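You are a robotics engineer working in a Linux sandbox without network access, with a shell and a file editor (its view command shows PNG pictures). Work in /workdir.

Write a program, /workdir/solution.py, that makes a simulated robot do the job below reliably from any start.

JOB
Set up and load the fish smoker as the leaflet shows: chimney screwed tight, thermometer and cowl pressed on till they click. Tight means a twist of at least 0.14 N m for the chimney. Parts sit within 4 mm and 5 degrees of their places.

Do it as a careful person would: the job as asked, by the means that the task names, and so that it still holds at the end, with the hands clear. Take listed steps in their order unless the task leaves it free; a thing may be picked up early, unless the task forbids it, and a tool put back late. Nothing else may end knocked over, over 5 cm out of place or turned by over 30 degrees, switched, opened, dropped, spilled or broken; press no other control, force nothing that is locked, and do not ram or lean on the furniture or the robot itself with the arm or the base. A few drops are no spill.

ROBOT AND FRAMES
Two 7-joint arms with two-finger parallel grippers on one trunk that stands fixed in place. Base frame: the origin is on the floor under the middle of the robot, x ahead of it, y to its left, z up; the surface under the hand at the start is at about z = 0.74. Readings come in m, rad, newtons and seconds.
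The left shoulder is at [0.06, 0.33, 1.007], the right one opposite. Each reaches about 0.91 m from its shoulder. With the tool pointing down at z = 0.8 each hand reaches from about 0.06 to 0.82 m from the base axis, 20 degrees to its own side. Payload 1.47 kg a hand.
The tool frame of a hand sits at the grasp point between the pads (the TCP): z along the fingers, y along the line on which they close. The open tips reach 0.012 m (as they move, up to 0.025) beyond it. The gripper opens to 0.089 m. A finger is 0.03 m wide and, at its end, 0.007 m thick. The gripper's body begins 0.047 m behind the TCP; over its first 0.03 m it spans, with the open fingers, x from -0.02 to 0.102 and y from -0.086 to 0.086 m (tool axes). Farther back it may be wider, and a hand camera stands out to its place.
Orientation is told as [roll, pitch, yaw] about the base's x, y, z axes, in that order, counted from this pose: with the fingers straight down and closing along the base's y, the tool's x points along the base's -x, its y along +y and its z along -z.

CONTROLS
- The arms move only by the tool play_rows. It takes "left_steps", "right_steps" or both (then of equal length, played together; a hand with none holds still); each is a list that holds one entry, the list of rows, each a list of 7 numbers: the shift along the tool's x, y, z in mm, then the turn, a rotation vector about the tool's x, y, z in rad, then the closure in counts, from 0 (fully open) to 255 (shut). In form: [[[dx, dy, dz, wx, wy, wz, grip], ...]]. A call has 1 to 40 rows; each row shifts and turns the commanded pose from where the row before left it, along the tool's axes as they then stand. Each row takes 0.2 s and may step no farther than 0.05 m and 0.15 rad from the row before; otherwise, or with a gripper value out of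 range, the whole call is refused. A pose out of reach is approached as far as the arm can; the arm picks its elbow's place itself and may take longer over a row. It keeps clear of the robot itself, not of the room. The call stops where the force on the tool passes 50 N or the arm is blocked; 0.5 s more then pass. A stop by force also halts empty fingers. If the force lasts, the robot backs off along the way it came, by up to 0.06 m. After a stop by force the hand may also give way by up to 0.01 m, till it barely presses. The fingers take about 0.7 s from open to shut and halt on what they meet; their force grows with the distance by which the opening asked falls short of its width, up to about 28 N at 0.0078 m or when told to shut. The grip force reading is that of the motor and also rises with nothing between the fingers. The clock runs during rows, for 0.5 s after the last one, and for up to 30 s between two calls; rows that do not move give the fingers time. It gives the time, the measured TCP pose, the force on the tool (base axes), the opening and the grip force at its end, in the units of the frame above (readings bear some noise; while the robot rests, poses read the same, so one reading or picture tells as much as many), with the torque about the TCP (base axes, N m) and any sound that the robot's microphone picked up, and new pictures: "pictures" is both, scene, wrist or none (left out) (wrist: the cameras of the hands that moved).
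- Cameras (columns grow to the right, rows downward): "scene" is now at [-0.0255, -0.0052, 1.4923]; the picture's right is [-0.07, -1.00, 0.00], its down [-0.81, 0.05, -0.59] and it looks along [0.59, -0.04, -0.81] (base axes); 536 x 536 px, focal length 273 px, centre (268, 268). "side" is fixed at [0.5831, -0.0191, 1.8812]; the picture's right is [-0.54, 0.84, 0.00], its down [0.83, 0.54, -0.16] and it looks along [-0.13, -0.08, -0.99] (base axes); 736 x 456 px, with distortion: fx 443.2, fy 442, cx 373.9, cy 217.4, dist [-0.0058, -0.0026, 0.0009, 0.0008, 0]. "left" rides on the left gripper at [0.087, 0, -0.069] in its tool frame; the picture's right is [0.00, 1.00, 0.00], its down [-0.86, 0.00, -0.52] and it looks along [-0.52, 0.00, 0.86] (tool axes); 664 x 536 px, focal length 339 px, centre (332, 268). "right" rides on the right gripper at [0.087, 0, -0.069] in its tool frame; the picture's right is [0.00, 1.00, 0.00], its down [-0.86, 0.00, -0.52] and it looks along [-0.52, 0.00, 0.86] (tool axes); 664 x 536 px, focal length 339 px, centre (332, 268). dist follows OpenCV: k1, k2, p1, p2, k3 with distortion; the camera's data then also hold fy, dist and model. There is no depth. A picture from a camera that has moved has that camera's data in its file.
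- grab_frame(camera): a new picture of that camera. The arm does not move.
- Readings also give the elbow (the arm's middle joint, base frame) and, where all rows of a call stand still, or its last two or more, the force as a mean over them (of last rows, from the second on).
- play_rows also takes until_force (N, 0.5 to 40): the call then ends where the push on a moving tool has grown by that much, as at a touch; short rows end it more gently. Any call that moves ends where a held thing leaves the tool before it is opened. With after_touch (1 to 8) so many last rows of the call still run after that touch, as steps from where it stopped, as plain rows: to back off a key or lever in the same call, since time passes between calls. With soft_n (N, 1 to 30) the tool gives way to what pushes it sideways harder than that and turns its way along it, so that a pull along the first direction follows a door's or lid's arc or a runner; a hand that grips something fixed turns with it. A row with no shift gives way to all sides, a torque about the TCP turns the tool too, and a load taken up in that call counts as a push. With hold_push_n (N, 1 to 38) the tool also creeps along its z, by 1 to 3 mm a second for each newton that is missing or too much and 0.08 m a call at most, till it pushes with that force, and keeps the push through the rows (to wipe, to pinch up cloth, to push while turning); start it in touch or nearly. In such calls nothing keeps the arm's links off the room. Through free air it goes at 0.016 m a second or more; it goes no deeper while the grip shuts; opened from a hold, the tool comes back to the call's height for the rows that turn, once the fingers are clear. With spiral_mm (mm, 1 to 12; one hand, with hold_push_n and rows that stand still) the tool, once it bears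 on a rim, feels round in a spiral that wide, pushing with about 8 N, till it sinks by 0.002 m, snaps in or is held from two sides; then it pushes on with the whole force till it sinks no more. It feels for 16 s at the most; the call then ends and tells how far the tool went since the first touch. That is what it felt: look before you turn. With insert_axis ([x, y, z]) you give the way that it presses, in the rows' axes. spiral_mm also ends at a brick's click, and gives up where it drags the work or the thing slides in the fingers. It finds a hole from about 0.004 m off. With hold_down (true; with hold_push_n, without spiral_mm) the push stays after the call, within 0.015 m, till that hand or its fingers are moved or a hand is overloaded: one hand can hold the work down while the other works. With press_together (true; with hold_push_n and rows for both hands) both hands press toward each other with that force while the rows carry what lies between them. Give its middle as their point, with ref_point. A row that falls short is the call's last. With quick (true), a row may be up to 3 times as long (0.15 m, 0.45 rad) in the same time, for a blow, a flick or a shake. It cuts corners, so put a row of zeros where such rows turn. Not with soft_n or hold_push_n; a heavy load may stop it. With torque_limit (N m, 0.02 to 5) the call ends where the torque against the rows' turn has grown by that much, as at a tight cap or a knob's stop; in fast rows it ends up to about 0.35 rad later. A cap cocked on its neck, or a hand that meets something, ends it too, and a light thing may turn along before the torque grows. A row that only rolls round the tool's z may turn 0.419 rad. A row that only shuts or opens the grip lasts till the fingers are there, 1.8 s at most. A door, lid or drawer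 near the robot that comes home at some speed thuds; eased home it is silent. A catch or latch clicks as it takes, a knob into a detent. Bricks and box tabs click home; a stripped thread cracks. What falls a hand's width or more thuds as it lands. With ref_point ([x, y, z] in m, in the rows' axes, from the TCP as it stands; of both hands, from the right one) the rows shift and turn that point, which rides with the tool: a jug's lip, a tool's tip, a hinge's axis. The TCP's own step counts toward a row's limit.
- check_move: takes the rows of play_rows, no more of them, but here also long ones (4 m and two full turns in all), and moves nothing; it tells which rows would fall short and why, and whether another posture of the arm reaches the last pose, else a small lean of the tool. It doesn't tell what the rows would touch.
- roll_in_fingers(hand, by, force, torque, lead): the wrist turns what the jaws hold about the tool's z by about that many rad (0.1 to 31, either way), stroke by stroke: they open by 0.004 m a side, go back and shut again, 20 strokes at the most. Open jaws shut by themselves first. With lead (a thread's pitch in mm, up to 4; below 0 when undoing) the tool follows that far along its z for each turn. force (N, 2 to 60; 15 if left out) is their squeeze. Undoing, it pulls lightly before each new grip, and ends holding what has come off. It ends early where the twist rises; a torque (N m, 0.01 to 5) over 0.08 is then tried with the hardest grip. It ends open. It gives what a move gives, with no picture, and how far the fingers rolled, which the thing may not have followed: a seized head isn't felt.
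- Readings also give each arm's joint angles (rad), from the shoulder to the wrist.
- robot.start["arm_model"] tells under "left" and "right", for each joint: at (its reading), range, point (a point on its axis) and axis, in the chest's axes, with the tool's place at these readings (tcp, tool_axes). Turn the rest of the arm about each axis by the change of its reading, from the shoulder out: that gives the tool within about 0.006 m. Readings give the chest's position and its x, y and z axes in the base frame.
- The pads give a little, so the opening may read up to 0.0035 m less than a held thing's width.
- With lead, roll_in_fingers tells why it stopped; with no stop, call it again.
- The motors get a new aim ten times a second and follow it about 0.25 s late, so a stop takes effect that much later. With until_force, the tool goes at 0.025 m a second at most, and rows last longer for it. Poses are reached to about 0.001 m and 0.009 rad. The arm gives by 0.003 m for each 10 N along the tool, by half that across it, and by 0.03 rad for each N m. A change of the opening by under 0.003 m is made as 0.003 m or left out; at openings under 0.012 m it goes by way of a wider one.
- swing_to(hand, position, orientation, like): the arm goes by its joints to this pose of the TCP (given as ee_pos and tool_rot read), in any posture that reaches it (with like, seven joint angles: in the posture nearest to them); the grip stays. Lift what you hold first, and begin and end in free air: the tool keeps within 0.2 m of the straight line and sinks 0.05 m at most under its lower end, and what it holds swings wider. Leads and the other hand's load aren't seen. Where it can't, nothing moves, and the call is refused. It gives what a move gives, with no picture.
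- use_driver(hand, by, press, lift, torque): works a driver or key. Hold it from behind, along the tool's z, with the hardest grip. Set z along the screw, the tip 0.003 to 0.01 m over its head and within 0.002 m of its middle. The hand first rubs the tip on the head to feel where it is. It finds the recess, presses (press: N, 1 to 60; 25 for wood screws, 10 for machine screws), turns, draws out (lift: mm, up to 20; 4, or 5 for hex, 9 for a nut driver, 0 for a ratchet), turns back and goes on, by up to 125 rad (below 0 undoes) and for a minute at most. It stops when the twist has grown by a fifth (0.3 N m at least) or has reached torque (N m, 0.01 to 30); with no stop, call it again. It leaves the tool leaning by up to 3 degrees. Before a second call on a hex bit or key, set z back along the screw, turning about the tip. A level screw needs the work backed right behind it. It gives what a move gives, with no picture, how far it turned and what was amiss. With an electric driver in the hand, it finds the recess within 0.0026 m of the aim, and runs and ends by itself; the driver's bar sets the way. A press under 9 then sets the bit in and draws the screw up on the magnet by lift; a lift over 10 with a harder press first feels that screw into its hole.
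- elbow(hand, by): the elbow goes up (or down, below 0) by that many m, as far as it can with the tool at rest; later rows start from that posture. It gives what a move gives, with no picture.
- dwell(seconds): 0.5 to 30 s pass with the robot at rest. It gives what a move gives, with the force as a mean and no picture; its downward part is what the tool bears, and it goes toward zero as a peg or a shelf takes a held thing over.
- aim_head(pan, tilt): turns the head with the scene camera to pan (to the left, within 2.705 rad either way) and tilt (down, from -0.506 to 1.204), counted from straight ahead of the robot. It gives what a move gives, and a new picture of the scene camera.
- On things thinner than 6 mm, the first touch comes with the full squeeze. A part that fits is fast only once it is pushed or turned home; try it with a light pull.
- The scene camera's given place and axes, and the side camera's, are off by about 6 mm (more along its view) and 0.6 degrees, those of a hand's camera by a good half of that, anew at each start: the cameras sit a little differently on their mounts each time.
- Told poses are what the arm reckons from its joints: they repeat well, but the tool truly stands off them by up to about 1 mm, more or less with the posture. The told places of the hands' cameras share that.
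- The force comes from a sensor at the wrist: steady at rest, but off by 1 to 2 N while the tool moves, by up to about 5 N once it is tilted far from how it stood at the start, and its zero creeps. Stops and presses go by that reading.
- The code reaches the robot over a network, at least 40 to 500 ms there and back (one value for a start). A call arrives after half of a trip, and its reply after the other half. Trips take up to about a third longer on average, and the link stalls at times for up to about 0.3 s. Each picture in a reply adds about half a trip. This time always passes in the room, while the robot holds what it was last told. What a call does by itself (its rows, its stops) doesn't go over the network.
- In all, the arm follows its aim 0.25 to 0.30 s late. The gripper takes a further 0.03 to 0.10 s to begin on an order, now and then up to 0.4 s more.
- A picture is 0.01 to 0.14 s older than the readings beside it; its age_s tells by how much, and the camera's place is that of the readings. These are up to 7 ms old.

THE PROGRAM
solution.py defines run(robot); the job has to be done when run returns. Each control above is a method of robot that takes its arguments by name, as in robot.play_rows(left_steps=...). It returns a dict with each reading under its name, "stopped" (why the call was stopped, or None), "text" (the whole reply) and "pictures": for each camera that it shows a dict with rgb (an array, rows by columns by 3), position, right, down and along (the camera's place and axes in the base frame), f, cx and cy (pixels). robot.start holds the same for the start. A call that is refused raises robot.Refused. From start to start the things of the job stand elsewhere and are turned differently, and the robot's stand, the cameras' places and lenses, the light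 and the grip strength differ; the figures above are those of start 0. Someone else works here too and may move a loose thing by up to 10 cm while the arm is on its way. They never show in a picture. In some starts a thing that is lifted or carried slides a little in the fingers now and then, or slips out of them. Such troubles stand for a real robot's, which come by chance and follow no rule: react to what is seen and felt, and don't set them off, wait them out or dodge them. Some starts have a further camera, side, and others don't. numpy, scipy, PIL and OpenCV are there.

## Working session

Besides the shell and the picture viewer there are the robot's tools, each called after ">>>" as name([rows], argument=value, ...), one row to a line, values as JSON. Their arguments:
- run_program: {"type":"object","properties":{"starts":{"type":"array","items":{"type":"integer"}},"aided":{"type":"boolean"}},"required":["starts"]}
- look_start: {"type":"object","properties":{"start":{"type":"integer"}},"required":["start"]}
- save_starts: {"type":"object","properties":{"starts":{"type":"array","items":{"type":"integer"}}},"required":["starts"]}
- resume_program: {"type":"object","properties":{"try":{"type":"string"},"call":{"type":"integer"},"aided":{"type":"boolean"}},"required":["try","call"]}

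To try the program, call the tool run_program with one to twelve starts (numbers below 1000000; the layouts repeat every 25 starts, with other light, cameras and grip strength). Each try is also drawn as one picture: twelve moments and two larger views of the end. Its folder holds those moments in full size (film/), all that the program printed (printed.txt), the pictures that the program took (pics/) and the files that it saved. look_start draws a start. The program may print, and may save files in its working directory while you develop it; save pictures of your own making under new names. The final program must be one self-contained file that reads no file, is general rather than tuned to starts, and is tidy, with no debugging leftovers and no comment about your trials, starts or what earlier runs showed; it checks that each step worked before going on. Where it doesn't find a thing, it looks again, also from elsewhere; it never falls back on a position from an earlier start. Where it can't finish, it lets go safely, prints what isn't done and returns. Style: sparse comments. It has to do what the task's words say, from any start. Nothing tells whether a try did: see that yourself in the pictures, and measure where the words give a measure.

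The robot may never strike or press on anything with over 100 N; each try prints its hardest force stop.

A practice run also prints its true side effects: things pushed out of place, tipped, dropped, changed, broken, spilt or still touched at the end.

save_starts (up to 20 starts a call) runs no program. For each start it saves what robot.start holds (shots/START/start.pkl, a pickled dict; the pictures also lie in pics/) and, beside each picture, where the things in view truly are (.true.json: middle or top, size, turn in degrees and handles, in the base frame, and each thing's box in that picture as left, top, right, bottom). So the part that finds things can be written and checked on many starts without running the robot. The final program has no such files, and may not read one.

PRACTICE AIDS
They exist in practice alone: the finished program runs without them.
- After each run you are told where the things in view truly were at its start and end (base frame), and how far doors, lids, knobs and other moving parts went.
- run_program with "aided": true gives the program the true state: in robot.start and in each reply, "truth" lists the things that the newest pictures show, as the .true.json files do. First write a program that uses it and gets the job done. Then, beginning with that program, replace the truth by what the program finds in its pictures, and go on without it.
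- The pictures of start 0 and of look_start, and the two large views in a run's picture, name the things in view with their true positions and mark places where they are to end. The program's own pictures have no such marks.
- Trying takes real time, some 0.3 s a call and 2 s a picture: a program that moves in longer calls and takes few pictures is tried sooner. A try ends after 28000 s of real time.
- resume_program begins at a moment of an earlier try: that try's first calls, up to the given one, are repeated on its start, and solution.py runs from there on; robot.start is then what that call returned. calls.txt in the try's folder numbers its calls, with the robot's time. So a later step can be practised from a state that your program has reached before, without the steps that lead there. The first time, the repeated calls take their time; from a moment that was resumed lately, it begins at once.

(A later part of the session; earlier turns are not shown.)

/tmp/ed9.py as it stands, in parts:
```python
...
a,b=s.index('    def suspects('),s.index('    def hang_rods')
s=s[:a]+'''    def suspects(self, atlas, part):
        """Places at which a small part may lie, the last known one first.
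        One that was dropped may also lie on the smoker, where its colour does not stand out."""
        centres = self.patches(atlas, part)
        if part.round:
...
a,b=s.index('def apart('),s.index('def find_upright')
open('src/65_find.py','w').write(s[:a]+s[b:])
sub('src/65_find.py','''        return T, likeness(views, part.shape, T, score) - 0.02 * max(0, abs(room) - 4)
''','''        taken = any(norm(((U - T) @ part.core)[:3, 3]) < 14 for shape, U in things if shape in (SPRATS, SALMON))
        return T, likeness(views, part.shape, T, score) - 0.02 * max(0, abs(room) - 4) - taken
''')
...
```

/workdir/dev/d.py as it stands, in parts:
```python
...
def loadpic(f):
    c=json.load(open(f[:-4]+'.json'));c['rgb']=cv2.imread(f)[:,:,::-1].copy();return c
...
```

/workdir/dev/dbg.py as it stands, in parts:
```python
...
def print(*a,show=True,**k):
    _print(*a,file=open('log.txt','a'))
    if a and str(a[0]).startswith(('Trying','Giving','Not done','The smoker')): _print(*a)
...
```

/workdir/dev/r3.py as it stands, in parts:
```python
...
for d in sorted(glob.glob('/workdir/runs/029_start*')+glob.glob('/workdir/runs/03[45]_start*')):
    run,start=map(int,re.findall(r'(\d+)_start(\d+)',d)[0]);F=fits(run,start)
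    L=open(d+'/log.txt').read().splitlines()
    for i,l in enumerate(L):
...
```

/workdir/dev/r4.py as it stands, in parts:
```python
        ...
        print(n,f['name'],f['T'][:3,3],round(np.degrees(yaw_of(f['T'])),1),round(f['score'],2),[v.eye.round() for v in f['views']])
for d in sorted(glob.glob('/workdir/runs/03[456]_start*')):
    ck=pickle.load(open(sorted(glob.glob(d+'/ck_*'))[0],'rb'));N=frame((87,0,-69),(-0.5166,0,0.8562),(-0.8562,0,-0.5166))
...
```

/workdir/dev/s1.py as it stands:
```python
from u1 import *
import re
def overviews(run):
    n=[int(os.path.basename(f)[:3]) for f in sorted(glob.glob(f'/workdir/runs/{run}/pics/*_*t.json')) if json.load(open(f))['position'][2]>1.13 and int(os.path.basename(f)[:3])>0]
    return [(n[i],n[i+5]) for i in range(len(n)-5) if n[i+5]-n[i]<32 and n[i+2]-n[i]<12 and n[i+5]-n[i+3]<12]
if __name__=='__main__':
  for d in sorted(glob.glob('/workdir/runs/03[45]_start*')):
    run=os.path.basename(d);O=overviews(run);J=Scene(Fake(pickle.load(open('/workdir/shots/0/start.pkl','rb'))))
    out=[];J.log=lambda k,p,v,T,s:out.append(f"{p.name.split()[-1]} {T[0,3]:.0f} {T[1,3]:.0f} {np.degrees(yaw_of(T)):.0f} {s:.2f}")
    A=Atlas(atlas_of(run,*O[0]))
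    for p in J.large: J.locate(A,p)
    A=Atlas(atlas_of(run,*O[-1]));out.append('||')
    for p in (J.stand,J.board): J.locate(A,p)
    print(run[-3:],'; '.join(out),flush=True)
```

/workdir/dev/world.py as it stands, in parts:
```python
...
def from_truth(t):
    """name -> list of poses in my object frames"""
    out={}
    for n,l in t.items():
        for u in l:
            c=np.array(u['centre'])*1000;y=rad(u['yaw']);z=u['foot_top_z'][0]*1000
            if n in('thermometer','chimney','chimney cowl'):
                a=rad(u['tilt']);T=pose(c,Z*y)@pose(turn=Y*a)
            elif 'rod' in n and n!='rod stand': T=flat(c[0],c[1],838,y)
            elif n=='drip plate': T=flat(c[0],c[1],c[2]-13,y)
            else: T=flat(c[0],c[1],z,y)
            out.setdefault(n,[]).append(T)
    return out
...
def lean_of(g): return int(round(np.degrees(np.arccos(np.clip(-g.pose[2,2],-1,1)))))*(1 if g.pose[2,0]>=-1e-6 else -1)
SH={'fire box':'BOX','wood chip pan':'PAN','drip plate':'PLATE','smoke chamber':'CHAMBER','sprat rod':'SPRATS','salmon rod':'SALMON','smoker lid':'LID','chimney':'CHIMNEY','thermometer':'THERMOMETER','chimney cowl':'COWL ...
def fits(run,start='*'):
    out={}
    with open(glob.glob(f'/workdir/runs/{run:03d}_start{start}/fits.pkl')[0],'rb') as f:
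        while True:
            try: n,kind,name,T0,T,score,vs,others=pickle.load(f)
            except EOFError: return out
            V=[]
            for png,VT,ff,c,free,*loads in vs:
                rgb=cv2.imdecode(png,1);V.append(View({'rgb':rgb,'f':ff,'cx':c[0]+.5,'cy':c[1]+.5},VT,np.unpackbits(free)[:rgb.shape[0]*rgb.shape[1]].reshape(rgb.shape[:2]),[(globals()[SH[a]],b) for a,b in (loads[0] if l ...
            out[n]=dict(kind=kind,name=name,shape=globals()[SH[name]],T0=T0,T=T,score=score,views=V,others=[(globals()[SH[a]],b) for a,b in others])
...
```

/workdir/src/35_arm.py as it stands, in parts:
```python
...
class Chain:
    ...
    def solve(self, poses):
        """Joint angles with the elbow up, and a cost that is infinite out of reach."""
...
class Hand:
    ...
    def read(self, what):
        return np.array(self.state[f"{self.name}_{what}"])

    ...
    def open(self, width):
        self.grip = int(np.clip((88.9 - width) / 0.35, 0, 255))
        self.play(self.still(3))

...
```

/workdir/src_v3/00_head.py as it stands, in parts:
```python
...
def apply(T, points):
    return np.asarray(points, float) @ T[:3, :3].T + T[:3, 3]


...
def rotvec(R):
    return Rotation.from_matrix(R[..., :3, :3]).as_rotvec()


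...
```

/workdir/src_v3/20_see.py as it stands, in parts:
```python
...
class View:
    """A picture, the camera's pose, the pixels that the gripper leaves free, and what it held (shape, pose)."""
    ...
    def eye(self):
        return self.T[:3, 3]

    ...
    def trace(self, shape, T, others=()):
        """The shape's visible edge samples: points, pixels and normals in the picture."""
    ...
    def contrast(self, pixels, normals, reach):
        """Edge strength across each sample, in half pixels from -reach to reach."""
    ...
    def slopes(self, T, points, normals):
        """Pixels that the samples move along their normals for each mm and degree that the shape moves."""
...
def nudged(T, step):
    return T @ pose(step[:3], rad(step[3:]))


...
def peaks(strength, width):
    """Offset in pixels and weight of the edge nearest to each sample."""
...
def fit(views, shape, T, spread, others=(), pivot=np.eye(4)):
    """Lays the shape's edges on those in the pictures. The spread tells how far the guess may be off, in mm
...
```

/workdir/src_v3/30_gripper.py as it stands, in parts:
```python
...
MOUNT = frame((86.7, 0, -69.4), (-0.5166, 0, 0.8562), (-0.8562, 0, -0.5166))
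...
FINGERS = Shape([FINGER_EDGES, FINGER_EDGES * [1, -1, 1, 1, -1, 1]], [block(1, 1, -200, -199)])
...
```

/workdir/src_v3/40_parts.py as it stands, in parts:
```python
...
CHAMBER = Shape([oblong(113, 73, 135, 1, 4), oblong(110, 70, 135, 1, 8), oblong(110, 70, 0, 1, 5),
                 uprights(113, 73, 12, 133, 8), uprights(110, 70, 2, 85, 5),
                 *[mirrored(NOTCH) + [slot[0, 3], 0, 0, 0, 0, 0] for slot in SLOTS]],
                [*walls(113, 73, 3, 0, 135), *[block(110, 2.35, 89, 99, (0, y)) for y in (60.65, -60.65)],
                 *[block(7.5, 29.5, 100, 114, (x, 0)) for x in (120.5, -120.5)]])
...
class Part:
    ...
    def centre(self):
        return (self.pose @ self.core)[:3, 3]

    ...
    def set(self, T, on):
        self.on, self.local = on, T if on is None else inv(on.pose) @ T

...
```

```bash
cd /workdir && cat > dev/c1.py <<'E'
from world import *
import re
np.set_printoptions(precision=2,suppress=True,linewidth=200)
def rows_for(v,shape,T,others,w):
    pts,pix,n=v.trace(shape,T,others)
    if len(pts)<5: return None
    o,m=peaks(v.contrast(pix,n,int(2*w+2)),w)
    local=apply(inv(v.T)@T,pts)
    return v.slopes(T,pts,n),-v.slopes(v.T,local,n),o,m
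def bundle(groups,hands,widths=(2.5,2,1.5,1.2,1,0.9,0.9)):
    """groups: [shape,T,[(view,hand,others)]]"""
    tot=np.zeros(12)
    for w in widths:
        N=12+6*len(groups);A=[];b=[];m=[]
        for k,(shape,T,vs) in enumerate(groups):
            for v,h,others in vs:
                r=rows_for(v,shape,T,others,w)
                if r is None: continue
                R=np.zeros((len(r[2]),N));R[:,6*h:6*h+6]=r[1];R[:,12+6*k:18+6*k]=r[0];A.append(R);b.append(r[2]);m.append(r[3])
        A=np.vstack(A);b=np.concatenate(b);m=np.concatenate(m);x=np.zeros(N)
        for _ in range(5):
            W=A.T*m/(1+((b-A@x)/0.7)**2);x=np.linalg.solve(W@A+0.01*np.eye(N),W@b)
        for k,g in enumerate(groups):
            g[1]=nudged(g[1],x[12+6*k:18+6*k])
            for v,h,_ in g[2]: v.T=nudged(v.T,x[6*h:6*h+6])
        tot+=x[:12]
    return tot.reshape(2,6),m.mean()
def load(run,start):
    d=f'/workdir/runs/{run:03d}_start{start}';F=fits(run,start)
    P=[(json.load(open(f))['position'],'right' in os.path.basename(f)) for f in glob.glob(d+'/pics/*_*t.json')];pos=np.array([p for p,_ in P])*1000
    G={};seen=set()
    L=open(d+'/log.txt').read()
    for n,f in F.items():
        if f['kind'] not in('fit','glance') or f['score']<0.4 or f['name'] in('chimney','thermometer','chimney cowl','sprat rod','salmon rod'): continue
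        key=(f['name'],*np.round(f['T'][:3,3]/1).astype(int))
        key=next((k for k in G if k[0]==key[0] and norm(np.subtract(k[1:],key[1:]))<9),key)
        for v in f['views']:
            if v.loads and v.loads[0][0] is CHAMBER or (key,v.T.tobytes()) in seen: continue
            seen.add((key,v.T.tobytes()));G.setdefault(key,[f['shape'],f['T'],[]])[2].append((v,int(P[norm(pos-v.eye,axis=1).argmin()][1]),f['others']))
    for g in G.values(): g[2]=[(View({'rgb':v.rgb,'f':v.f,'cx':v.centre[0]+.5,'cy':v.centre[1]+.5},v.T,v.free,v.loads),h,o) for v,h,o in g[2][::1+len(g[2])//14]]
    return [g for g in G.values() if len(g[2])>1]
if __name__=='__main__':
    out={}
    for d in sorted(glob.glob('/workdir/runs/03[456]_start*')):
        run,start=map(int,re.findall(r'(\d+)_start(\d+)',d)[0])
        ck=pickle.load(open(sorted(glob.glob(d+'/ck_*'))[0],'rb'));G=load(run,start);x,m=bundle(G,None)
        M=[nudged(ck['hands'][h][0],x[h]) for h in (0,1)];out[start]=M
        for h in (0,1):
            D=inv(MOUNT)@M[h];E=inv(MOUNT)@ck['hands'][h][0]
            print(start,'LR'[h],'used',np.r_[E[:3,3],np.degrees(rotvec(E))],'bundle',np.r_[D[:3,3],np.degrees(rotvec(D))],'diff',x[h],round(m,2),flush=True)
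        del G
    pickle.dump(out,open('/workdir/dev/mounts.pkl','wb'))
E
cd dev; time python c1.py
```

```text
100 L used [ 1.53  1.56 -1.26 -0.07 -0.55  0.02] bundle [ 1.1   1.25 -1.86 -0.1  -0.59  0.05] diff [-0.44 -0.31 -0.6  -0.03 -0.04  0.04] 0.55
100 R used [ 0.98 -2.88  1.28  0.5   0.02 -0.33] bundle [ 0.72 -3.3   0.84  0.05  0.09 -0.39] diff [-0.25 -0.42 -0.44 -0.45  0.06 -0.05] 0.55
103 L used [-1.95  1.95 -0.57 -0.1  -0.48  0.42] bundle [-2.75  2.57 -1.31 -0.04 -0.15  0.28] diff [-0.8   0.63 -0.73  0.06  0.33 -0.14] 0.62
103 R used [-0.96  2.17  2.06 -0.46  0.04 -0.12] bundle [-1.35  2.86  1.17 -0.14  0.22 -0.16] diff [-0.39  0.7  -0.88  0.32  0.18 -0.05] 0.62
106 L used [ 0.27 -2.76  3.24  0.38 -0.22 -0.21] bundle [ 0.46 -3.57  2.52  0.11 -0.37 -0.1 ] diff [ 0.2  -0.81 -0.71 -0.27 -0.15  0.1 ] 0.59
106 R used [-1.13  1.8   6.03 -0.52 -0.2   0.03] bundle [-1.71  3.02  4.79 -0.    0.03  0.1 ] diff [-0.57  1.24 -1.23  0.52  0.23  0.07] 0.59
110 L used [ 1.23  0.2   4.82 -0.44  0.19  0.23] bundle [0.61 1.25 2.58 0.13 0.01 0.34] diff [-0.61  1.07 -2.23  0.57 -0.18  0.11] 0.56
110 R used [-1.17 -0.05  0.51 -0.09 -0.3   0.04] bundle [-2.35 -0.24 -0.53 -0.23  0.17 -0.07] diff [-1.18 -0.18 -1.03 -0.14  0.47 -0.11] 0.56
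111 L used [-2.2  -0.81 -3.58 -0.03 -0.23  0.33] bundle [-2.57 -0.62 -4.47 -0.19  0.03  0.25] diff [-0.37  0.2  -0.89 -0.16  0.26 -0.08] 0.61
111 R used [-0.28 -0.58 -5.13 -0.03  0.25  0.03] bundle [-0.06 -0.78 -5.89 -0.2   0.21  0.05] diff [ 0.23 -0.2  -0.77 -0.18 -0.04  0.02] 0.61
114 L used [ 1.09 -0.36 -0.19  0.12 -0.05 -0.05] bundle [ 0.57 -0.78 -1.67 -0.14 -0.18 -0.14] diff [-0.52 -0.42 -1.48 -0.26 -0.13 -0.09] 0.6
114 R used [ 1.09 -0.34 -1.34  0.03  0.36 -0.19] bundle [ 1.12 -0.56 -2.08 -0.18  0.33 -0.17] diff [ 0.04 -0.22 -0.74 -0.21 -0.03  0.01] 0.6
115 L used [ 1.7   0.74 -3.51  0.32  0.26 -0.02] bundle [ 2.47  1.17 -5.58  0.24  0.04  0.23] diff [ 0.77  0.42 -2.07 -0.09 -0.23  0.25] 0.58
115 R used [ 0.51  0.8   3.65  0.18 -0.12 -0.16] bundle [ 0.59  2.14  2.58  0.6  -0.22 -0.2 ] diff [ 0.07  1.34 -1.07  0.42 -0.1  -0.04] 0.58
116 L used [-0.29 -1.29 -2.04  0.23 -0.13  0.02] bundle [-1.2  -1.75 -2.37 -0.24 -0.16 -0.11] diff [-0.91 -0.46 -0.32 -0.47 -0.03 -0.13] 0.58
116 R used [-0.17 -1.41  6.97 -0.77 -0.15  0.08] bundle [-0.7  -0.63  5.71 -0.37  0.05 -0.  ] diff [-0.53  0.79 -1.25  0.4   0.2  -0.08] 0.58
117 L used [ 2.17  0.87  3.24 -0.19  0.32  0.13] bundle [1.8  2.54 2.83 0.3  0.26 0.25] diff [-0.37  1.68 -0.41  0.49 -0.07  0.12] 0.58
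117 R used [-1.35 -0.17 -3.91  0.53 -0.44  0.34] bundle [-1.85  0.31 -4.95  0.51 -0.25  0.18] diff [-0.5   0.47 -1.04 -0.02  0.18 -0.16] 0.58
118 L used [ 0.69 -2.51  6.63 -0.1   0.    0.08] bundle [ 0.82 -1.4   5.1   0.09  0.05  0.1 ] diff [ 0.13  1.12 -1.53  0.2   0.04  0.02] 0.58
118 R used [ 0.37  0.45  3.15 -0.02 -0.04  0.06] bundle [ 0.21  0.97  2.34  0.18  0.05 -0.06] diff [-0.16  0.52 -0.81  0.2   0.08 -0.12] 0.58
119 L used [-0.45  0.42 -2.3  -0.13 -0.17 -0.02] bundle [-1.2   0.85 -2.77 -0.36 -0.06 -0.09] diff [-0.75  0.43 -0.46 -0.23  0.11 -0.07] 0.59
119 R used [-1.49 -0.17 -0.71  0.5  -0.31  0.3 ] bundle [-2.28  0.04 -1.39  0.48  0.02  0.22] diff [-0.79  0.21 -0.68 -0.02  0.33 -0.09] 0.59
120 L used [ 1.37  3.08  2.22 -0.25  0.61 -0.17] bundle [ 1.69  5.3  -0.72  0.08  0.22 -0.12] diff [ 0.34  2.23 -2.93  0.32 -0.39  0.05] 0.53
120 R used [-0.52 -0.03 -3.31  0.45  0.07  0.07] bundle [-1.15 -0.01 -5.81  0.15  0.19  0.23] diff [-0.63  0.01 -2.5  -0.3   0.12  0.16] 0.53
122 L used [ 1.37  1.43 -4.16  0.16  0.03  0.15] bundle [ 1.33  2.55 -5.82  0.1   0.09  0.28] diff [-0.04  1.11 -1.66 -0.07  0.05  0.13] 0.51
122 R used [ 0.15 -4.03  8.59 -0.44 -0.32 -0.22] bundle [-0.04 -3.06  6.46 -0.38 -0.21 -0.18] diff [-0.2   0.98 -2.12  0.07  0.11  0.04] 0.51
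123 L used [-1.38  2.12 -3.04  0.08 -0.15 -0.18] bundle [-2.05  2.38 -3.79  0.06 -0.01 -0.2 ] diff [-0.67  0.26 -0.75 -0.03  0.14 -0.03] 0.55
123 R used [-1.88  1.43 -0.17 -0.17 -0.24  0.24] bundle [-2.79  2.49 -1.67  0.09  0.16  0.19] diff [-0.92  1.06 -1.49  0.26  0.4  -0.06] 0.55
101 L used [-0.45 -1.09 11.5  -0.71 -0.17 -0.71] bundle [-0.45 -1.09 11.5  -0.71 -0.17 -0.71] diff [0. 0. 0. 0. 0. 0.] 0.46
101 R used [-0.06 -0.51  8.23 -1.28 -0.27  0.1 ] bundle [-1.08  1.35  4.91 -0.75  0.03  0.03] diff [-1.03  1.93 -3.27  0.53  0.3  -0.07] 0.46
108 L used [ 0.36 -1.24  3.33 -0.21 -0.08 -0.1 ] bundle [ 0.72 -0.73  2.74 -0.01 -0.2  -0.19] diff [ 0.36  0.51 -0.6   0.2  -0.12 -0.09] 0.53
108 R used [ 1.76  0.78  4.9   0.08 -0.02  0.05] bundle [ 2.21  1.27  4.01  0.27 -0.18 -0.08] diff [ 0.45  0.48 -0.89  0.19 -0.16 -0.13] 0.53
109 L used [-2.07  2.35 -2.35  0.23  0.01  0.18] bundle [-3.03  2.32 -3.09  0.37  0.2   0.01] diff [-0.96 -0.03 -0.74  0.14  0.19 -0.17] 0.59
109 R used [ 1.61  2.79  2.04 -0.33  0.32 -0.29] bundle [ 1.95  3.29  1.9  -0.12  0.11 -0.27] diff [ 0.34  0.5  -0.13  0.21 -0.21  0.01] 0.59
112 L used [-0.1   0.13  1.68 -0.02  0.24  0.09] bundle [ 0.29 -0.23  0.03  0.02  0.14  0.  ] diff [ 0.4  -0.36 -1.65  0.04 -0.1  -0.08] 0.56
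112 R used [ 0.79 -0.05  4.02 -0.16 -0.07 -0.25] bundle [ 1.    0.88  2.81  0.13 -0.15 -0.19] diff [ 0.2   0.94 -1.21  0.29 -0.09  0.06] 0.56
143 L used [-0.3  -1.02 -1.27  0.62  0.25  0.28] bundle [-0.84 -1.64 -1.99  0.2   0.4   0.37] diff [-0.54 -0.62 -0.72 -0.41  0.15  0.1 ] 0.59
143 R used [-2.94 -1.24  7.78 -0.31 -0.49  0.06] bundle [-4.61 -1.16  7.72 -0.14  0.16 -0.17] diff [-1.68  0.08 -0.04  0.17  0.65 -0.23] 0.59
148 L used [-0.26 -2.44  8.39 -0.57  0.4  -0.01] bundle [-1.5  -1.52  5.64 -0.06  0.46 -0.18] diff [-1.21  0.95 -2.75  0.51  0.06 -0.16] 0.56
148 R used [-0.05 -0.14  0.67  0.12 -0.22  0.13] bundle [-0.63 -0.12 -0.09 -0.03  0.    0.05] diff [-0.59  0.02 -0.75 -0.16  0.23 -0.08] 0.56
149 L used [ 1.2  -0.71  1.72  0.12 -0.03 -0.57] bundle [ 2.87 -0.81  0.21  0.19 -0.4  -0.43] diff [ 1.67 -0.09 -1.52  0.07 -0.37  0.14] 0.57
149 R used [ 2.   -0.46  0.74  0.07  0.02 -0.28] bundle [ 1.94 -0.45  0.13 -0.02 -0.01 -0.49] diff [-0.07  0.01 -0.61 -0.09 -0.03 -0.21] 0.57
real	1m29.247s
user	1m44.524s
sys	0m2.390s
```

```bash
cd /workdir && cat > dev/c2.py <<'E'
from s1 import *
M=pickle.load(open('mounts.pkl','rb'));D=[]
for d in sorted(glob.glob('/workdir/runs/03[456]_start*')):
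    run=os.path.basename(d);start=int(run.split('start')[1]);lo,hi=overviews(run)[0]
    for h,name in enumerate(('left','right')):
        if (start,h)==(101,0): continue
        P=[loadpic(f) for f in sorted(glob.glob(f'{d}/pics/*_{name}.png')) if int(os.path.basename(f)[:3])<=hi][:4]
        D.append((View({**P[0],'rgb':np.max([p['rgb'] for p in P],0)},MOUNT),M[start][h]))
pts=np.array([(0,0,20),(0,0,100),(0,0,220.)])
def ev(tag,f):
    E=[];X6=[]
    for v,Mt in D:
        Me=f(v);E.append(apply(Me@inv(Mt),pts)-pts);d=inv(Me)@Mt;X6.append(np.r_[d[:3,3],np.degrees(rotvec(d))])
    E=np.array(E);X6=np.array(X6);print(tag,'mean',X6.mean(0),'sd',X6.std(0),'\n   bias',E.mean(0).ravel(),'\n   sd  ',E.std(0).ravel(),'max',np.abs(E-E.mean(0)).max((0,2)),flush=True)
def old(v):
    T,_=fit([v],FINGERS,np.eye(4),[6,6,15,1,1,1],pivot=MOUNT);T,_=fit([v],FINGERS,T,[1.5]*6,pivot=MOUNT);return inv(T)@MOUNT
ev('old',old)
for r in (0.001,0.05,0.08,0.12,0.2):
    def new(v):
        T,_=fit([v],FINGERS,np.eye(4),[6,6,15,r,r,0.7],pivot=MOUNT);return inv(T)@MOUNT
    ev(r,new)
    def new2(v):
        T,_=fit([v],FINGERS,np.eye(4),[6,6,15,0.001,0.001,0.7],pivot=MOUNT);T,_=fit([v],FINGERS,T,[1.5,1.5,3,r,r,0.3],pivot=MOUNT);return inv(T)@MOUNT
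    ev(('two',r),new2)
E
cd dev; time python c2.py
```

```text
old mean [-0.3   0.43 -1.16  0.06  0.06 -0.03] sd [0.61 0.7  0.75 0.28 0.22 0.11] 
   bias [-0.33  0.17  1.14 -0.42  0.12  1.14 -0.55  0.04  1.13] 
   sd   [0.41 0.36 0.72 0.63 0.43 0.72 1.15 0.68 0.72] max [2.07 2.07 2.58]
0.001 mean [-0.19  0.35 -1.14  0.02  0.01 -0.01] sd [0.68 0.58 0.7  0.26 0.21 0.12] 
   bias [-0.32  0.16  1.14 -0.34  0.15  1.13 -0.38  0.14  1.13] 
   sd   [0.41 0.37 0.72 0.6  0.38 0.72 1.06 0.59 0.72] max [2.12 2.12 2.68]
('two', 0.001) mean [-0.2   0.35 -1.14  0.02  0.01 -0.01] sd [0.68 0.58 0.7  0.26 0.21 0.12] 
   bias [-0.32  0.16  1.14 -0.34  0.15  1.14 -0.37  0.14  1.13] 
   sd   [0.41 0.37 0.72 0.6  0.38 0.72 1.06 0.59 0.72] max [2.12 2.12 2.68]
0.05 mean [-0.22  0.32 -1.13 -0.    0.02 -0.01] sd [0.63 0.55 0.69 0.23 0.19 0.11] 
   bias [-0.31  0.16  1.14 -0.31  0.14  1.14 -0.31  0.12  1.14] 
   sd   [0.4  0.37 0.72 0.54 0.38 0.72 0.93 0.55 0.72] max [2.12 2.12 2.29]
('two', 0.05) mean [-0.22  0.32 -1.13 -0.    0.02 -0.01] sd [0.63 0.55 0.69 0.23 0.19 0.11] 
   bias [-0.31  0.16  1.14 -0.31  0.14  1.14 -0.3   0.12  1.14] 
   sd   [0.4  0.37 0.72 0.54 0.38 0.72 0.92 0.55 0.72] max [2.11 2.12 2.29]
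0.08 mean [-0.24  0.31 -1.12 -0.01  0.03 -0.02] sd [0.59 0.54 0.69 0.2  0.17 0.1 ] 
   bias [-0.3   0.16  1.14 -0.29  0.14  1.14 -0.27  0.1   1.14] 
   sd   [0.39 0.37 0.72 0.49 0.38 0.72 0.83 0.53 0.72] max [2.11 2.11 2.11]
('two', 0.08) mean [-0.24  0.31 -1.12 -0.01  0.03 -0.02] sd [0.59 0.54 0.69 0.2  0.17 0.1 ] 
   bias [-0.3   0.16  1.14 -0.29  0.14  1.14 -0.27  0.1   1.14] 
   sd   [0.39 0.37 0.73 0.49 0.38 0.73 0.83 0.54 0.73] max [2.11 2.11 2.11]
0.12 mean [-0.26  0.32 -1.12 -0.    0.04 -0.02] sd [0.56 0.56 0.7  0.2  0.16 0.1 ] 
   bias [-0.3   0.17  1.14 -0.3   0.13  1.14 -0.29  0.08  1.14] 
   sd   [0.39 0.36 0.72 0.49 0.39 0.72 0.81 0.55 0.72] max [2.1 2.1 2.1]
('two', 0.12) mean [-0.26  0.32 -1.12 -0.    0.04 -0.02] sd [0.56 0.56 0.7  0.2  0.16 0.1 ] 
   bias [-0.3   0.16  1.14 -0.3   0.13  1.14 -0.29  0.08  1.14] 
   sd   [0.39 0.36 0.72 0.49 0.39 0.72 0.82 0.55 0.72] max [2.1 2.1 2.1]
0.2 mean [-0.29  0.37 -1.14  0.02  0.05 -0.02] sd [0.56 0.6  0.72 0.22 0.18 0.1 ] 
   bias [-0.31  0.17  1.14 -0.35  0.12  1.14 -0.4   0.06  1.14] 
   sd   [0.39 0.36 0.72 0.53 0.41 0.72 0.91 0.6  0.72] max [2.08 2.08 2.22]
('two', 0.2) mean [-0.28  0.37 -1.14  0.02  0.05 -0.02] sd [0.56 0.6  0.72 0.22 0.18 0.1 ] 
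   bias [-0.31  0.17  1.14 -0.34  0.12  1.14 -0.39  0.06  1.14] 
   sd   [0.39 0.36 0.72 0.53 0.41 0.73 0.91 0.6  0.73] max [2.09 2.1  2.25]
real	0m10.972s
user	0m19.097s
sys	0m0.232s
```

```bash
cd /workdir && ls && cat mk.sh && wc -l src/*.py && cat src/00_head.py src/20_see.py src/25_search.py
```

```text
dev
mk.sh
pics
runs
shots
show.py
solution.py
src
src_v1
src_v2
src_v3
start0
#!/bin/bash
# mk.sh [extra dev files] ; CK=path embeds a checkpoint ; without extras the log calls are stripped
if [ $# -eq 0 ]; then cat /workdir/src/*.py | grep -v '^ *self\.log(' > /workdir/solution.py
else cat /workdir/src/*.py "$@" > /workdir/solution.py; fi
if [ -n "$CK" ]; then echo "CKNAME='$CK';CK='$(base64 -w0 $CK)'" >> /workdir/solution.py; fi
python -c "import ast;ast.parse(open('/workdir/solution.py').read())"
   83 src/00_head.py
  215 src/20_see.py
  147 src/25_search.py
   70 src/30_gripper.py
  165 src/35_arm.py
  190 src/40_parts.py
   59 src/60_plan.py
   53 src/65_find.py
  260 src/70_job.py
  300 src/80_work.py
  173 src/90_run.py
 1715 total
"""Sets up and loads the fish smoker. Lengths are in mm, poses are 4 x 4 matrices in the base frame."""
import contextlib
import itertools
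import re
from operator import itemgetter

import cv2
import numpy as np
from numpy.linalg import inv, norm
from scipy.optimize import linear_sum_assignment
from scipy.spatial.transform import Rotation

X, Y, Z = np.eye(3)
DOWN = np.diag([-1.0, 1.0, -1.0])
TABLE = 740.0
rad, first, second = np.radians, itemgetter(0), itemgetter(1)


class Trouble(Exception):
    """A step did not work and may be tried again."""


# ---------------------------------------------------------------- poses

def pose(p=(0, 0, 0), turn=(0, 0, 0)):
    T = np.eye(4)
    T[:3, :3] = turn if np.ndim(turn) == 2 else Rotation.from_rotvec(turn).as_matrix()
    T[:3, 3] = p
    return T


def flat(x, y, z, yaw=0.0):
    return pose((x, y, z), Z * yaw)


def apply(T, points):
    return np.asarray(points, float) @ T[:3, :3].T + T[:3, 3]


def shifted(T, by):
    return pose(by) @ T


def rotvec(R):
    return Rotation.from_matrix(R[..., :3, :3]).as_rotvec()


def unit(v):
    return np.asarray(v, float) / (norm(v, axis=-1, keepdims=True) + 1e-12)


def angle(a, b):
    return float(np.arccos(np.clip(unit(a) @ unit(b), -1, 1)))


def wrap(a):
    return (a + np.pi) % (2 * np.pi) - np.pi


def yaw_of(T):
    return float(np.arctan2(T[1, 0], T[0, 0]))


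def frame(p, z, y):
    """Pose at p with the given z axis and a y axis as near to y as can be."""
    z = unit(z)
    x = unit(np.cross(y, z))
    return pose(p, np.array([x, np.cross(z, x), z]).T)


def along(p, z):
    return frame(p, z, Y if abs(unit(z)[1]) < 0.9 else X)


def tool(p, yaw, lean=0.0):
    """Tool pose with the camera on the side that yaw points to; lean > 0 points the fingers that way."""
    return flat(*p, yaw + np.pi) @ pose(turn=Y * lean) @ pose(turn=DOWN)


def tip_reach(opening):
    """How far the finger tips stand beyond the TCP; they swing on 55 mm links."""
    return np.sqrt(55.0 ** 2 - (opening / 2 - 9.0) ** 2) - 30.0



# ---------------------------------------------------------------- shapes

def line(a, b, gap=5.0):
    """Edge samples: rows of a point and a direction."""
    a, b = np.array(a, float), np.array(b, float)
    n = max(2, int(norm(b - a) / gap))
    return np.c_[a + np.outer((np.arange(n) + 0.5) / n, b - a), np.tile(unit(b - a), (n, 1))]


def oblong(a, b, z, corner=0.0, gap=5.0, at=(0, 0)):
    sides = [line((corner - a, s * b, z), (a - corner, s * b, z), gap) for s in (1, -1)]
    sides += [line((s * a, corner - b, z), (s * a, b - corner, z), gap) for s in (1, -1)]
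    return np.vstack(sides) + [*at, 0, 0, 0, 0]


def uprights(a, b, low, high, gap=5.0):
    return mirrored(line((a, b, low), (a, b, high), gap))


def ring(r, z, n=24, at=(0, 0)):
    a = np.arange(n) * 2 * np.pi / n
    return np.c_[at[0] + r * np.cos(a), at[1] + r * np.sin(a), np.full(n, z), -np.sin(a), np.cos(a), np.zeros(n)]


def mirrored(edges):
    return np.vstack([edges * [x, y, 1, x, y, 1] for x in (1, -1) for y in (1, -1)])


def block(a, b, low, high, at=(0, 0)):
    return [[at[0] - a, at[1] - b, low], [at[0] + a, at[1] + b, high]]


def walls(a, b, thick, low, high):
    return ([block(a, thick / 2, low, high, (0, s * (b - thick / 2))) for s in (1, -1)]
            + [block(thick / 2, b, low, high, (s * (a - thick / 2), 0)) for s in (1, -1)])


class Shape:
    """Sharp edges to look for, blocks that fill the body, and marks at which a colour shows."""

    def __init__(self, edges, blocks, colour=None, marks=()):
        self.edges, self.colour, self.marks = np.vstack(edges), colour, np.array(marks, float)
        self.blocks = np.array(blocks, float)
        self.bounds = self.blocks[:, 0].min(0), self.blocks[:, 1].max(0)

    def skin(self):
        """Points on the edges of the blocks, as balls without size."""
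        points = np.vstack([grid(*[np.linspace(a, b, 2 + int((b - a) / 30)) for a, b in box.T]) for box in self.blocks])
        return np.c_[points, np.zeros(len(points))]

    def outline(self, eye):
        return self.edges

    def hides(self, points, eye):
        way = (eye - points + 1e-9)[:, None]
        t = [(side - points[:, None]) / way for side in (self.blocks[:, 0] + 0.4, self.blocks[:, 1] - 0.4)]
        enter, leave = np.minimum(*t).max(2), np.maximum(*t).min(2)
        return ((leave > enter) & (leave > 0) & (enter < 1)).any(1)

    def distance(self, points):
        out = np.maximum(self.blocks[:, 0] - points[..., None, :], points[..., None, :] - self.blocks[:, 1])
        return (norm(np.maximum(out, 0), axis=-1) + np.minimum(out.max(-1), 0)).min(-1)


class Round(Shape):
    """A turned part: stacked cylinders (radius, low, high) and circular edges (radius, height)."""

    def __init__(self, stack, rings, colour, marks):
        super().__init__([ring(r, z, int(8 + 1.3 * r)) for r, z in rings], [block(r, r, *z) for r, *z in stack], colour, marks)
        self.stack = np.array(stack, float)
        self.flanks = np.vstack([line((r, 0, low), (r, 0, high), 3) for r, low, high in stack if high - low > 3])

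    def skin(self):
        points = np.vstack([ring(r, z, 16)[:, :3] for r, *ends in self.stack for z in ends])
        return np.c_[points, np.zeros(len(points))]

    def outline(self, eye):
        r, z = self.flanks[:, 0], self.flanks[:, 2]
        spread = np.arccos(np.minimum(r / (norm(eye[:2]) + 1e-9), 1))
        sides = [np.arctan2(eye[1], eye[0]) + s * spread for s in (1, -1)]
        return np.vstack([self.edges] + [np.c_[r * np.cos(a), r * np.sin(a), z, self.flanks[:, 3:]] for a in sides])

    def hides(self, points, eye):
        steps = np.arange(1, 50, 1.5)[:, None]
        return (self.distance(points[:, None] + unit(eye - points)[:, None] * steps) < -0.3).any(1)

    def distance(self, points):
        r, z = norm(points[..., :2], axis=-1)[..., None], points[..., 2:]
        side, end = r - self.stack[:, 0], np.maximum(self.stack[:, 1] - z, z - self.stack[:, 2])
        return (np.hypot(np.maximum(side, 0), np.maximum(end, 0)) + np.minimum(np.maximum(side, end), 0)).min(-1)


# ---------------------------------------------------------------- pictures

def sample(image, pixels):
    flat_list = np.ascontiguousarray(pixels.reshape(len(pixels), -1, 2), np.float32)
    values = cv2.remap(image, flat_list, None, cv2.INTER_LINEAR, borderMode=cv2.BORDER_REPLICATE)
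    return values.reshape(pixels.shape[:-1] + image.shape[2:])


class View:
    """A picture, the camera's pose, the pixels that the gripper leaves free, and what it held (shape, pose)."""

    def __init__(self, picture, T, free=None, loads=()):
        self.rgb, self.T, self.f, self.loads = picture["rgb"], T, picture["f"], loads
        self.centre = np.array([picture["cx"], picture["cy"]]) - 0.5
        self.smooth = cv2.GaussianBlur(self.rgb.astype(np.float32), (0, 0), 0.7)
        self.free = np.ones(self.rgb.shape[:2], np.uint8) if free is None else free.copy()
        self.free[:4] = self.free[-4:] = self.free[:, :4] = self.free[:, -4:] = 0

    @property
    def eye(self):
        return self.T[:3, 3]

    def project(self, points):
        local = apply(inv(self.T), points)
        return np.clip(local[..., :2] / np.maximum(local[..., 2:], 1e-3), -9, 9) * self.f + self.centre

    def sees(self, pixels):
        return sample(self.free, pixels) > 0

    def trace(self, shape, T, others=()):
        """The shape's visible edge samples: points, pixels and normals in the picture."""
        eye = apply(inv(T), self.eye)
        edges = shape.outline(eye)
        points = apply(T, edges[:, :3])
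        pixels = self.project(points)
        tangent = self.project(apply(T, edges[:, :3] + edges[:, 3:])) - pixels
        seen = self.sees(pixels) & (norm(np.cross(edges[:, 3:], unit(eye - edges[:, :3])), axis=1) > 0.25)
        seen[seen] = ~shape.hides(edges[seen, :3], eye)
        for other, U in [*others, *[load for load in self.loads if load[0] is not shape]]:
            seen[seen] = ~other.hides(apply(inv(U), points[seen]), apply(inv(U), self.eye))
        return edges[seen, :3], pixels[seen], unit(tangent[seen, ::-1] * [-1, 1])

    def contrast(self, pixels, normals, reach):
        """Edge strength across each sample, in half pixels from -reach to reach."""
        across = np.arange(-reach - 0.5, reach + 0.6, 0.5)[:, None, None] * normals[:, None, None]
        aside = np.array([-2.0, -1, 0, 1, 2])[:, None] * (normals[:, ::-1] * [-1, 1])[:, None, None]
        strip = sample(self.smooth, pixels[:, None, None] + across + aside)
        profile = strip.mean(2)
        slant = norm(strip[:, 1:-1, 3] - strip[:, 1:-1, 1], axis=2) / 2
        return np.maximum(norm(profile[:, 2:] - profile[:, :-2], axis=2) - slant, 0) / np.sqrt(3)

    def slopes(self, T, points, normals):
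        """Pixels that the samples move along their normals for each mm and degree that the shape moves."""
        to_camera = inv(self.T) @ T
        local = apply(to_camera, points)
        rate = np.c_[normals, -np.sum(normals * local[:, :2], 1) / local[:, 2]] * self.f / local[:, 2:]
        rate = rate @ to_camera[:3, :3]
        return np.c_[rate, np.cross(points, rate) * rad(1)]


def nudged(T, step):
    return T @ pose(step[:3], rad(step[3:]))


def gather(views, shape, T, pivot, reach, others):
    slopes, strength = [np.zeros((0, 6))], [np.zeros((0, 4 * reach + 1))]
    for view in views:
        points, pixels, normals = view.trace(shape, T @ inv(pivot), others)
        if len(points):
            slopes.append(view.slopes(T, apply(inv(pivot), points), normals))
            strength.append(view.contrast(pixels, normals, reach))
    return np.vstack(slopes), np.vstack(strength)


def peaks(strength, width):
    """Offset in pixels and weight of the edge nearest to each sample."""
    offsets = (np.arange(strength.shape[1]) - strength.shape[1] // 2)[1:-1] / 2
    a, b, c = strength[:, :-2], strength[:, 1:-1], strength[:, 2:]
    merit = ((b >= a) & (b > c)) * b / (b + 5) * np.exp(-0.5 * (offsets / width) ** 2)
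    at = np.arange(len(b)), merit.argmax(1)
    return offsets[at[1]] + 0.25 * (a - c)[at] / np.minimum((a - 2 * b + c)[at], -1e-6), merit[at]


def search(slopes, strength, spread):
    """The step within the spread that lays most samples on edges."""
    rng = np.random.default_rng(0)
    merit, middle = (strength / (strength + 6)).astype(np.float32), strength.shape[1] // 2
    rows = np.arange(len(merit)) * merit.shape[1]
    steps = rng.uniform(-1, 1, (2500, 6)) * spread
    steps[0] = 0
    for blur, keep, scatter in ((3, 40, 0.22), (2, 25, 0.12), (1, 12, 0.06), (0.5, 5, 0.03), (0.5, 1, 0)):
        soft = cv2.GaussianBlur(merit, (15, 1), blur).ravel()
        at = np.clip(np.rint(2 * steps @ slopes.T) + middle, 0, 2 * middle).astype(int)
        best = steps[np.argsort(-soft[rows + at].sum(1))[:keep]]
        steps = np.vstack([best, np.repeat(best, 30, 0) + rng.normal(0, scatter, (30 * keep, 6)) * spread])
        steps = np.clip(steps, -1.2 * spread, 1.2 * spread)
    return best[0]


def fit(views, shape, T, spread, others=(), pivot=np.eye(4)):
    """Lays the shape's edges on those in the pictures. The spread tells how far the guess may be off, in mm
    and degrees along the axes of the pivot. Gives the pose and the share of the edges that were found."""
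    spread, start = np.array(spread, float), T @ pivot
    slopes, _ = gather(views, shape, start, pivot, 1, others)
    if len(slopes) < 12:
        return T, 0.0
    reach = int(np.clip(np.percentile(norm(slopes * spread, axis=1), 90) * 1.3 + 2, 3, 45))
    slopes, strength = gather(views, shape, start, pivot, reach, others)
    some = slice(None, None, 1 + len(slopes) // 700)
    total = search(slopes[some], strength[some], spread)
    for width in (1.6, 1.2, 0.9, 0.9):
        slopes, strength = gather(views, shape, nudged(start, total), pivot, 4, others)
        if len(slopes) < 12:
            return T, 0.0
        offsets, merit = peaks(strength, width)
        step, stiff = np.zeros(6), 0.1 / (spread + 1e-4) ** 2
        for _ in range(4):
            weighted = slopes.T * merit / (1 + ((offsets - slopes @ step) / 0.6) ** 2)
            step = np.linalg.solve(weighted @ slopes + np.diag(stiff), weighted @ offsets - stiff * total)
        total = total + step
    return nudged(start, total) @ inv(pivot), float(merit.mean())


# ---------------------------------------------------------------- searching

BINS = 12


def edge_maps(smooth, tolerance):
    """For each direction, how near a clean edge of that direction is to each pixel."""
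    gx, gy = [cv2.Sobel(smooth, -1, *d) / 4 for d in ((1, 0), (0, 1))]
    xx, xy, yy = [cv2.GaussianBlur(cv2.transform(g, np.full((1, 3), 1 / 3)), (0, 0), 0.8)
                  for g in (gx * gx, gx * gy, gy * gy)]
    strength, twice = np.hypot(xx - yy, 2 * xy) ** 0.5, np.arctan2(2 * xy, xx - yy)
    strength = strength ** 2 / (strength ** 2 + 50)
    disc = cv2.getStructuringElement(cv2.MORPH_ELLIPSE, (2 * (tolerance // 2) + 1,) * 2)
    maps = np.array([cv2.GaussianBlur(cv2.dilate(strength * np.maximum(np.cos(twice - a), 0) ** 4, disc), (0, 0),
                                      0.4 * tolerance) for a in np.arange(BINS, dtype=np.float32) * 2 * np.pi / BINS])
    return maps - maps.mean(0)


def bins(normals):
    return np.rint(np.arctan2(normals[:, 1], normals[:, 0]) / np.pi * BINS).astype(int) % BINS


def directions(n):
    z, a = 1 - (2 * np.arange(n) + 1) / n, np.arange(n) * np.pi * (3 - 5 ** 0.5)
    return np.c_[np.sqrt(1 - z * z) * np.cos(a), np.sqrt(1 - z * z) * np.sin(a), z]


def grid(*axes):
    return np.stack(np.meshgrid(*axes, indexing="ij"), -1).reshape(-1, len(axes))


def summits(scores, keep, apart):
    """Row and column of the highest places that lie well apart."""
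    scores, found = scores.astype(np.float32), []
    for _ in range(keep):
        found.append(np.unravel_index(scores.argmax(), scores.shape))
        cv2.circle(scores, (int(found[-1][1]), int(found[-1][0])), int(apart), -9, -1)
    return found


class Atlas:
    """The pictures redrawn as seen from straight above, on any level."""
    CELL, RIM = 3.0, 100

    def __init__(self, views):
        self.views, self.layers = views, {}
        self.fine = np.dstack(np.meshgrid(np.arange(180, 930, self.CELL / 2), np.arange(-720, 560, self.CELL / 2)))
        self.places = self.fine[::2, ::2]

    def layer(self, z, colour=None):
        """The share of a colour, or the edge maps, in per cent and with an empty rim all round."""
        z = round(z / 8) * 8
        if (z, colour) not in self.layers:
            total, count = 0, 0.3
            for view in self.views:
                pixels = view.project(np.dstack([self.fine, np.full(self.fine.shape[:2], z)]))
                image, seen = sample(view.smooth, pixels), view.sees(pixels)
                maps, seen = colour(image)[None] if colour else edge_maps(image, 3), seen[::2, ::2]
                total, count = total + maps[:, ::2, ::2] * seen, count + seen
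            self.layers[z, colour] = np.pad(np.rint(100 * total / count).astype(np.int8), [(0, 0)] + [(self.RIM,) * 2] * 2)
        return self.layers[z, colour]

    def guess_upright(self, shape, z, keep):
        """The likeliest poses of a part that stands on the given level."""
        edges = shape.edges[np.abs(shape.edges[:, 5]) < 0.1]
        edges = edges[~shape.hides(edges[:, :3], 500 * Z)]
        edges = edges[::1 + len(edges) // 110]
        rows, columns = self.places.shape[:2]

        def total(T, points, colour, kinds):
            cells = np.rint(apply(T, points)[:, :2] / self.CELL).astype(int) + self.RIM
            return sum((self.layer(z + up, colour)[k, y:y + rows, x:x + columns]
                        for (x, y), up, k in zip(cells, points[:, 2], kinds)), np.zeros(1, np.int16)) / (100 * len(points))

        best, yaws = np.full((rows, columns), -9.0), np.zeros((rows, columns))
        for yaw in np.arange(-np.pi, np.pi, min(0.1, 4 / norm(edges[:, :2], axis=1).max())):
            T = flat(0, 0, 0, yaw)
            score = total(T, edges[:, :3], None, bins(apply(T, np.cross(edges[:, 3:], Z))))
            if shape.colour:
                score += 0.15 * total(T, shape.marks, shape.colour, itertools.repeat(0))
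            yaws[score > best], best = yaw, np.maximum(best, score)
        return [flat(*self.places[at], z, yaws[at]) for at in summits(best, keep, 7)]

    def blobs(self, colour, size, levels, allowed):
        """Places of patches of a colour and size, within what is allowed on each level."""
        images = [self.layer(z, colour)[0, self.RIM:-self.RIM, self.RIM:-self.RIM] / 100 for z in levels]
        patches = np.array([cv2.GaussianBlur(image, (0, 0), size / 12) - cv2.GaussianBlur(image, (0, 0), size / 4.25)
                            for image in images]) * allowed
        best, level = patches.max(0), np.take(levels, patches.argmax(0))
        return [np.r_[self.places[at], level[at]] for at in summits(best, 5, 9) if best[at] > max(0.1, 0.6 * best.max())]


def tint(views, colour, points):
    """How much of the colour shows at the points."""
    shares = [colour(sample(view.smooth, pixels))[view.sees(pixels)] for view in views for pixels in [view.project(points)]]
    return float(np.concatenate([*shares, [0]]).mean())


def ramp(value, low, high):
    return np.clip((value - low) / (high - low), 0, 1)


def colourless(rgb):
    return ramp(np.abs(rgb[..., 0] - rgb[..., 2]) / (rgb[..., 1] + 30), 0.3, 0.15)


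def black(rgb):
    return colourless(rgb) * ramp(rgb[..., 1], 100, 60)


def steel(rgb):
    return colourless(rgb) * ramp(rgb[..., 1], 60, 100)


def brass(rgb):
    return ramp((rgb[..., 1] - rgb[..., 2]) / (rgb[..., 0] + 10), 0.3, 0.45)


def wood(rgb):
    return ramp((rgb[..., 0] - rgb[..., 2]) / (rgb[..., 0] + 10), 0.12, 0.28)


def orange(rgb):
    return ramp((rgb[..., 0] - rgb[..., 1]) / (rgb[..., 0] + 10), 0.1, 0.25)


def guess_shifts(views, shape, poses, centre, reach):
    """Shifts each pose to where it best suits the edges round the centre; gives them with the likeliest first."""
    shifts = grid(*[np.arange(-(r // 3), r // 3 + 1) * 3.0 for r in reach])
    scores, count = np.zeros((len(poses), len(shifts))), np.zeros((len(poses), 1))
    for view in views:
        if not view.sees(view.project(centre[None]))[0]:
            continue
        scale = view.f / norm(view.eye - centre)
        low, high = [np.maximum(view.project(centre) + s * scale, 0).astype(int) for s in (-90, 90)]
        window = np.s_[low[1]:high[1], low[0]:high[0]]
        maps = edge_maps(view.smooth[window], int(np.ceil(2 * scale))) * view.free[window]
        moves = view.project(centre + shifts) - view.project(centre) - low
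        for i, T in enumerate(poses):
            _, pixels, normals = view.trace(shape, T)
            at = np.clip(np.rint(pixels[:, None] + moves).astype(int), 0, np.array(maps.shape[:0:-1]) - 1)
            scores[i] += maps[bins(normals)[:, None], at[..., 1], at[..., 0]].sum(0)
            count[i] += len(pixels)
    scores /= np.sqrt((count + 1) * (count.mean() + 1))
    return [shifted(poses[i], shifts[scores[i].argmax()]) for i in np.argsort(-scores.max(1))]
```

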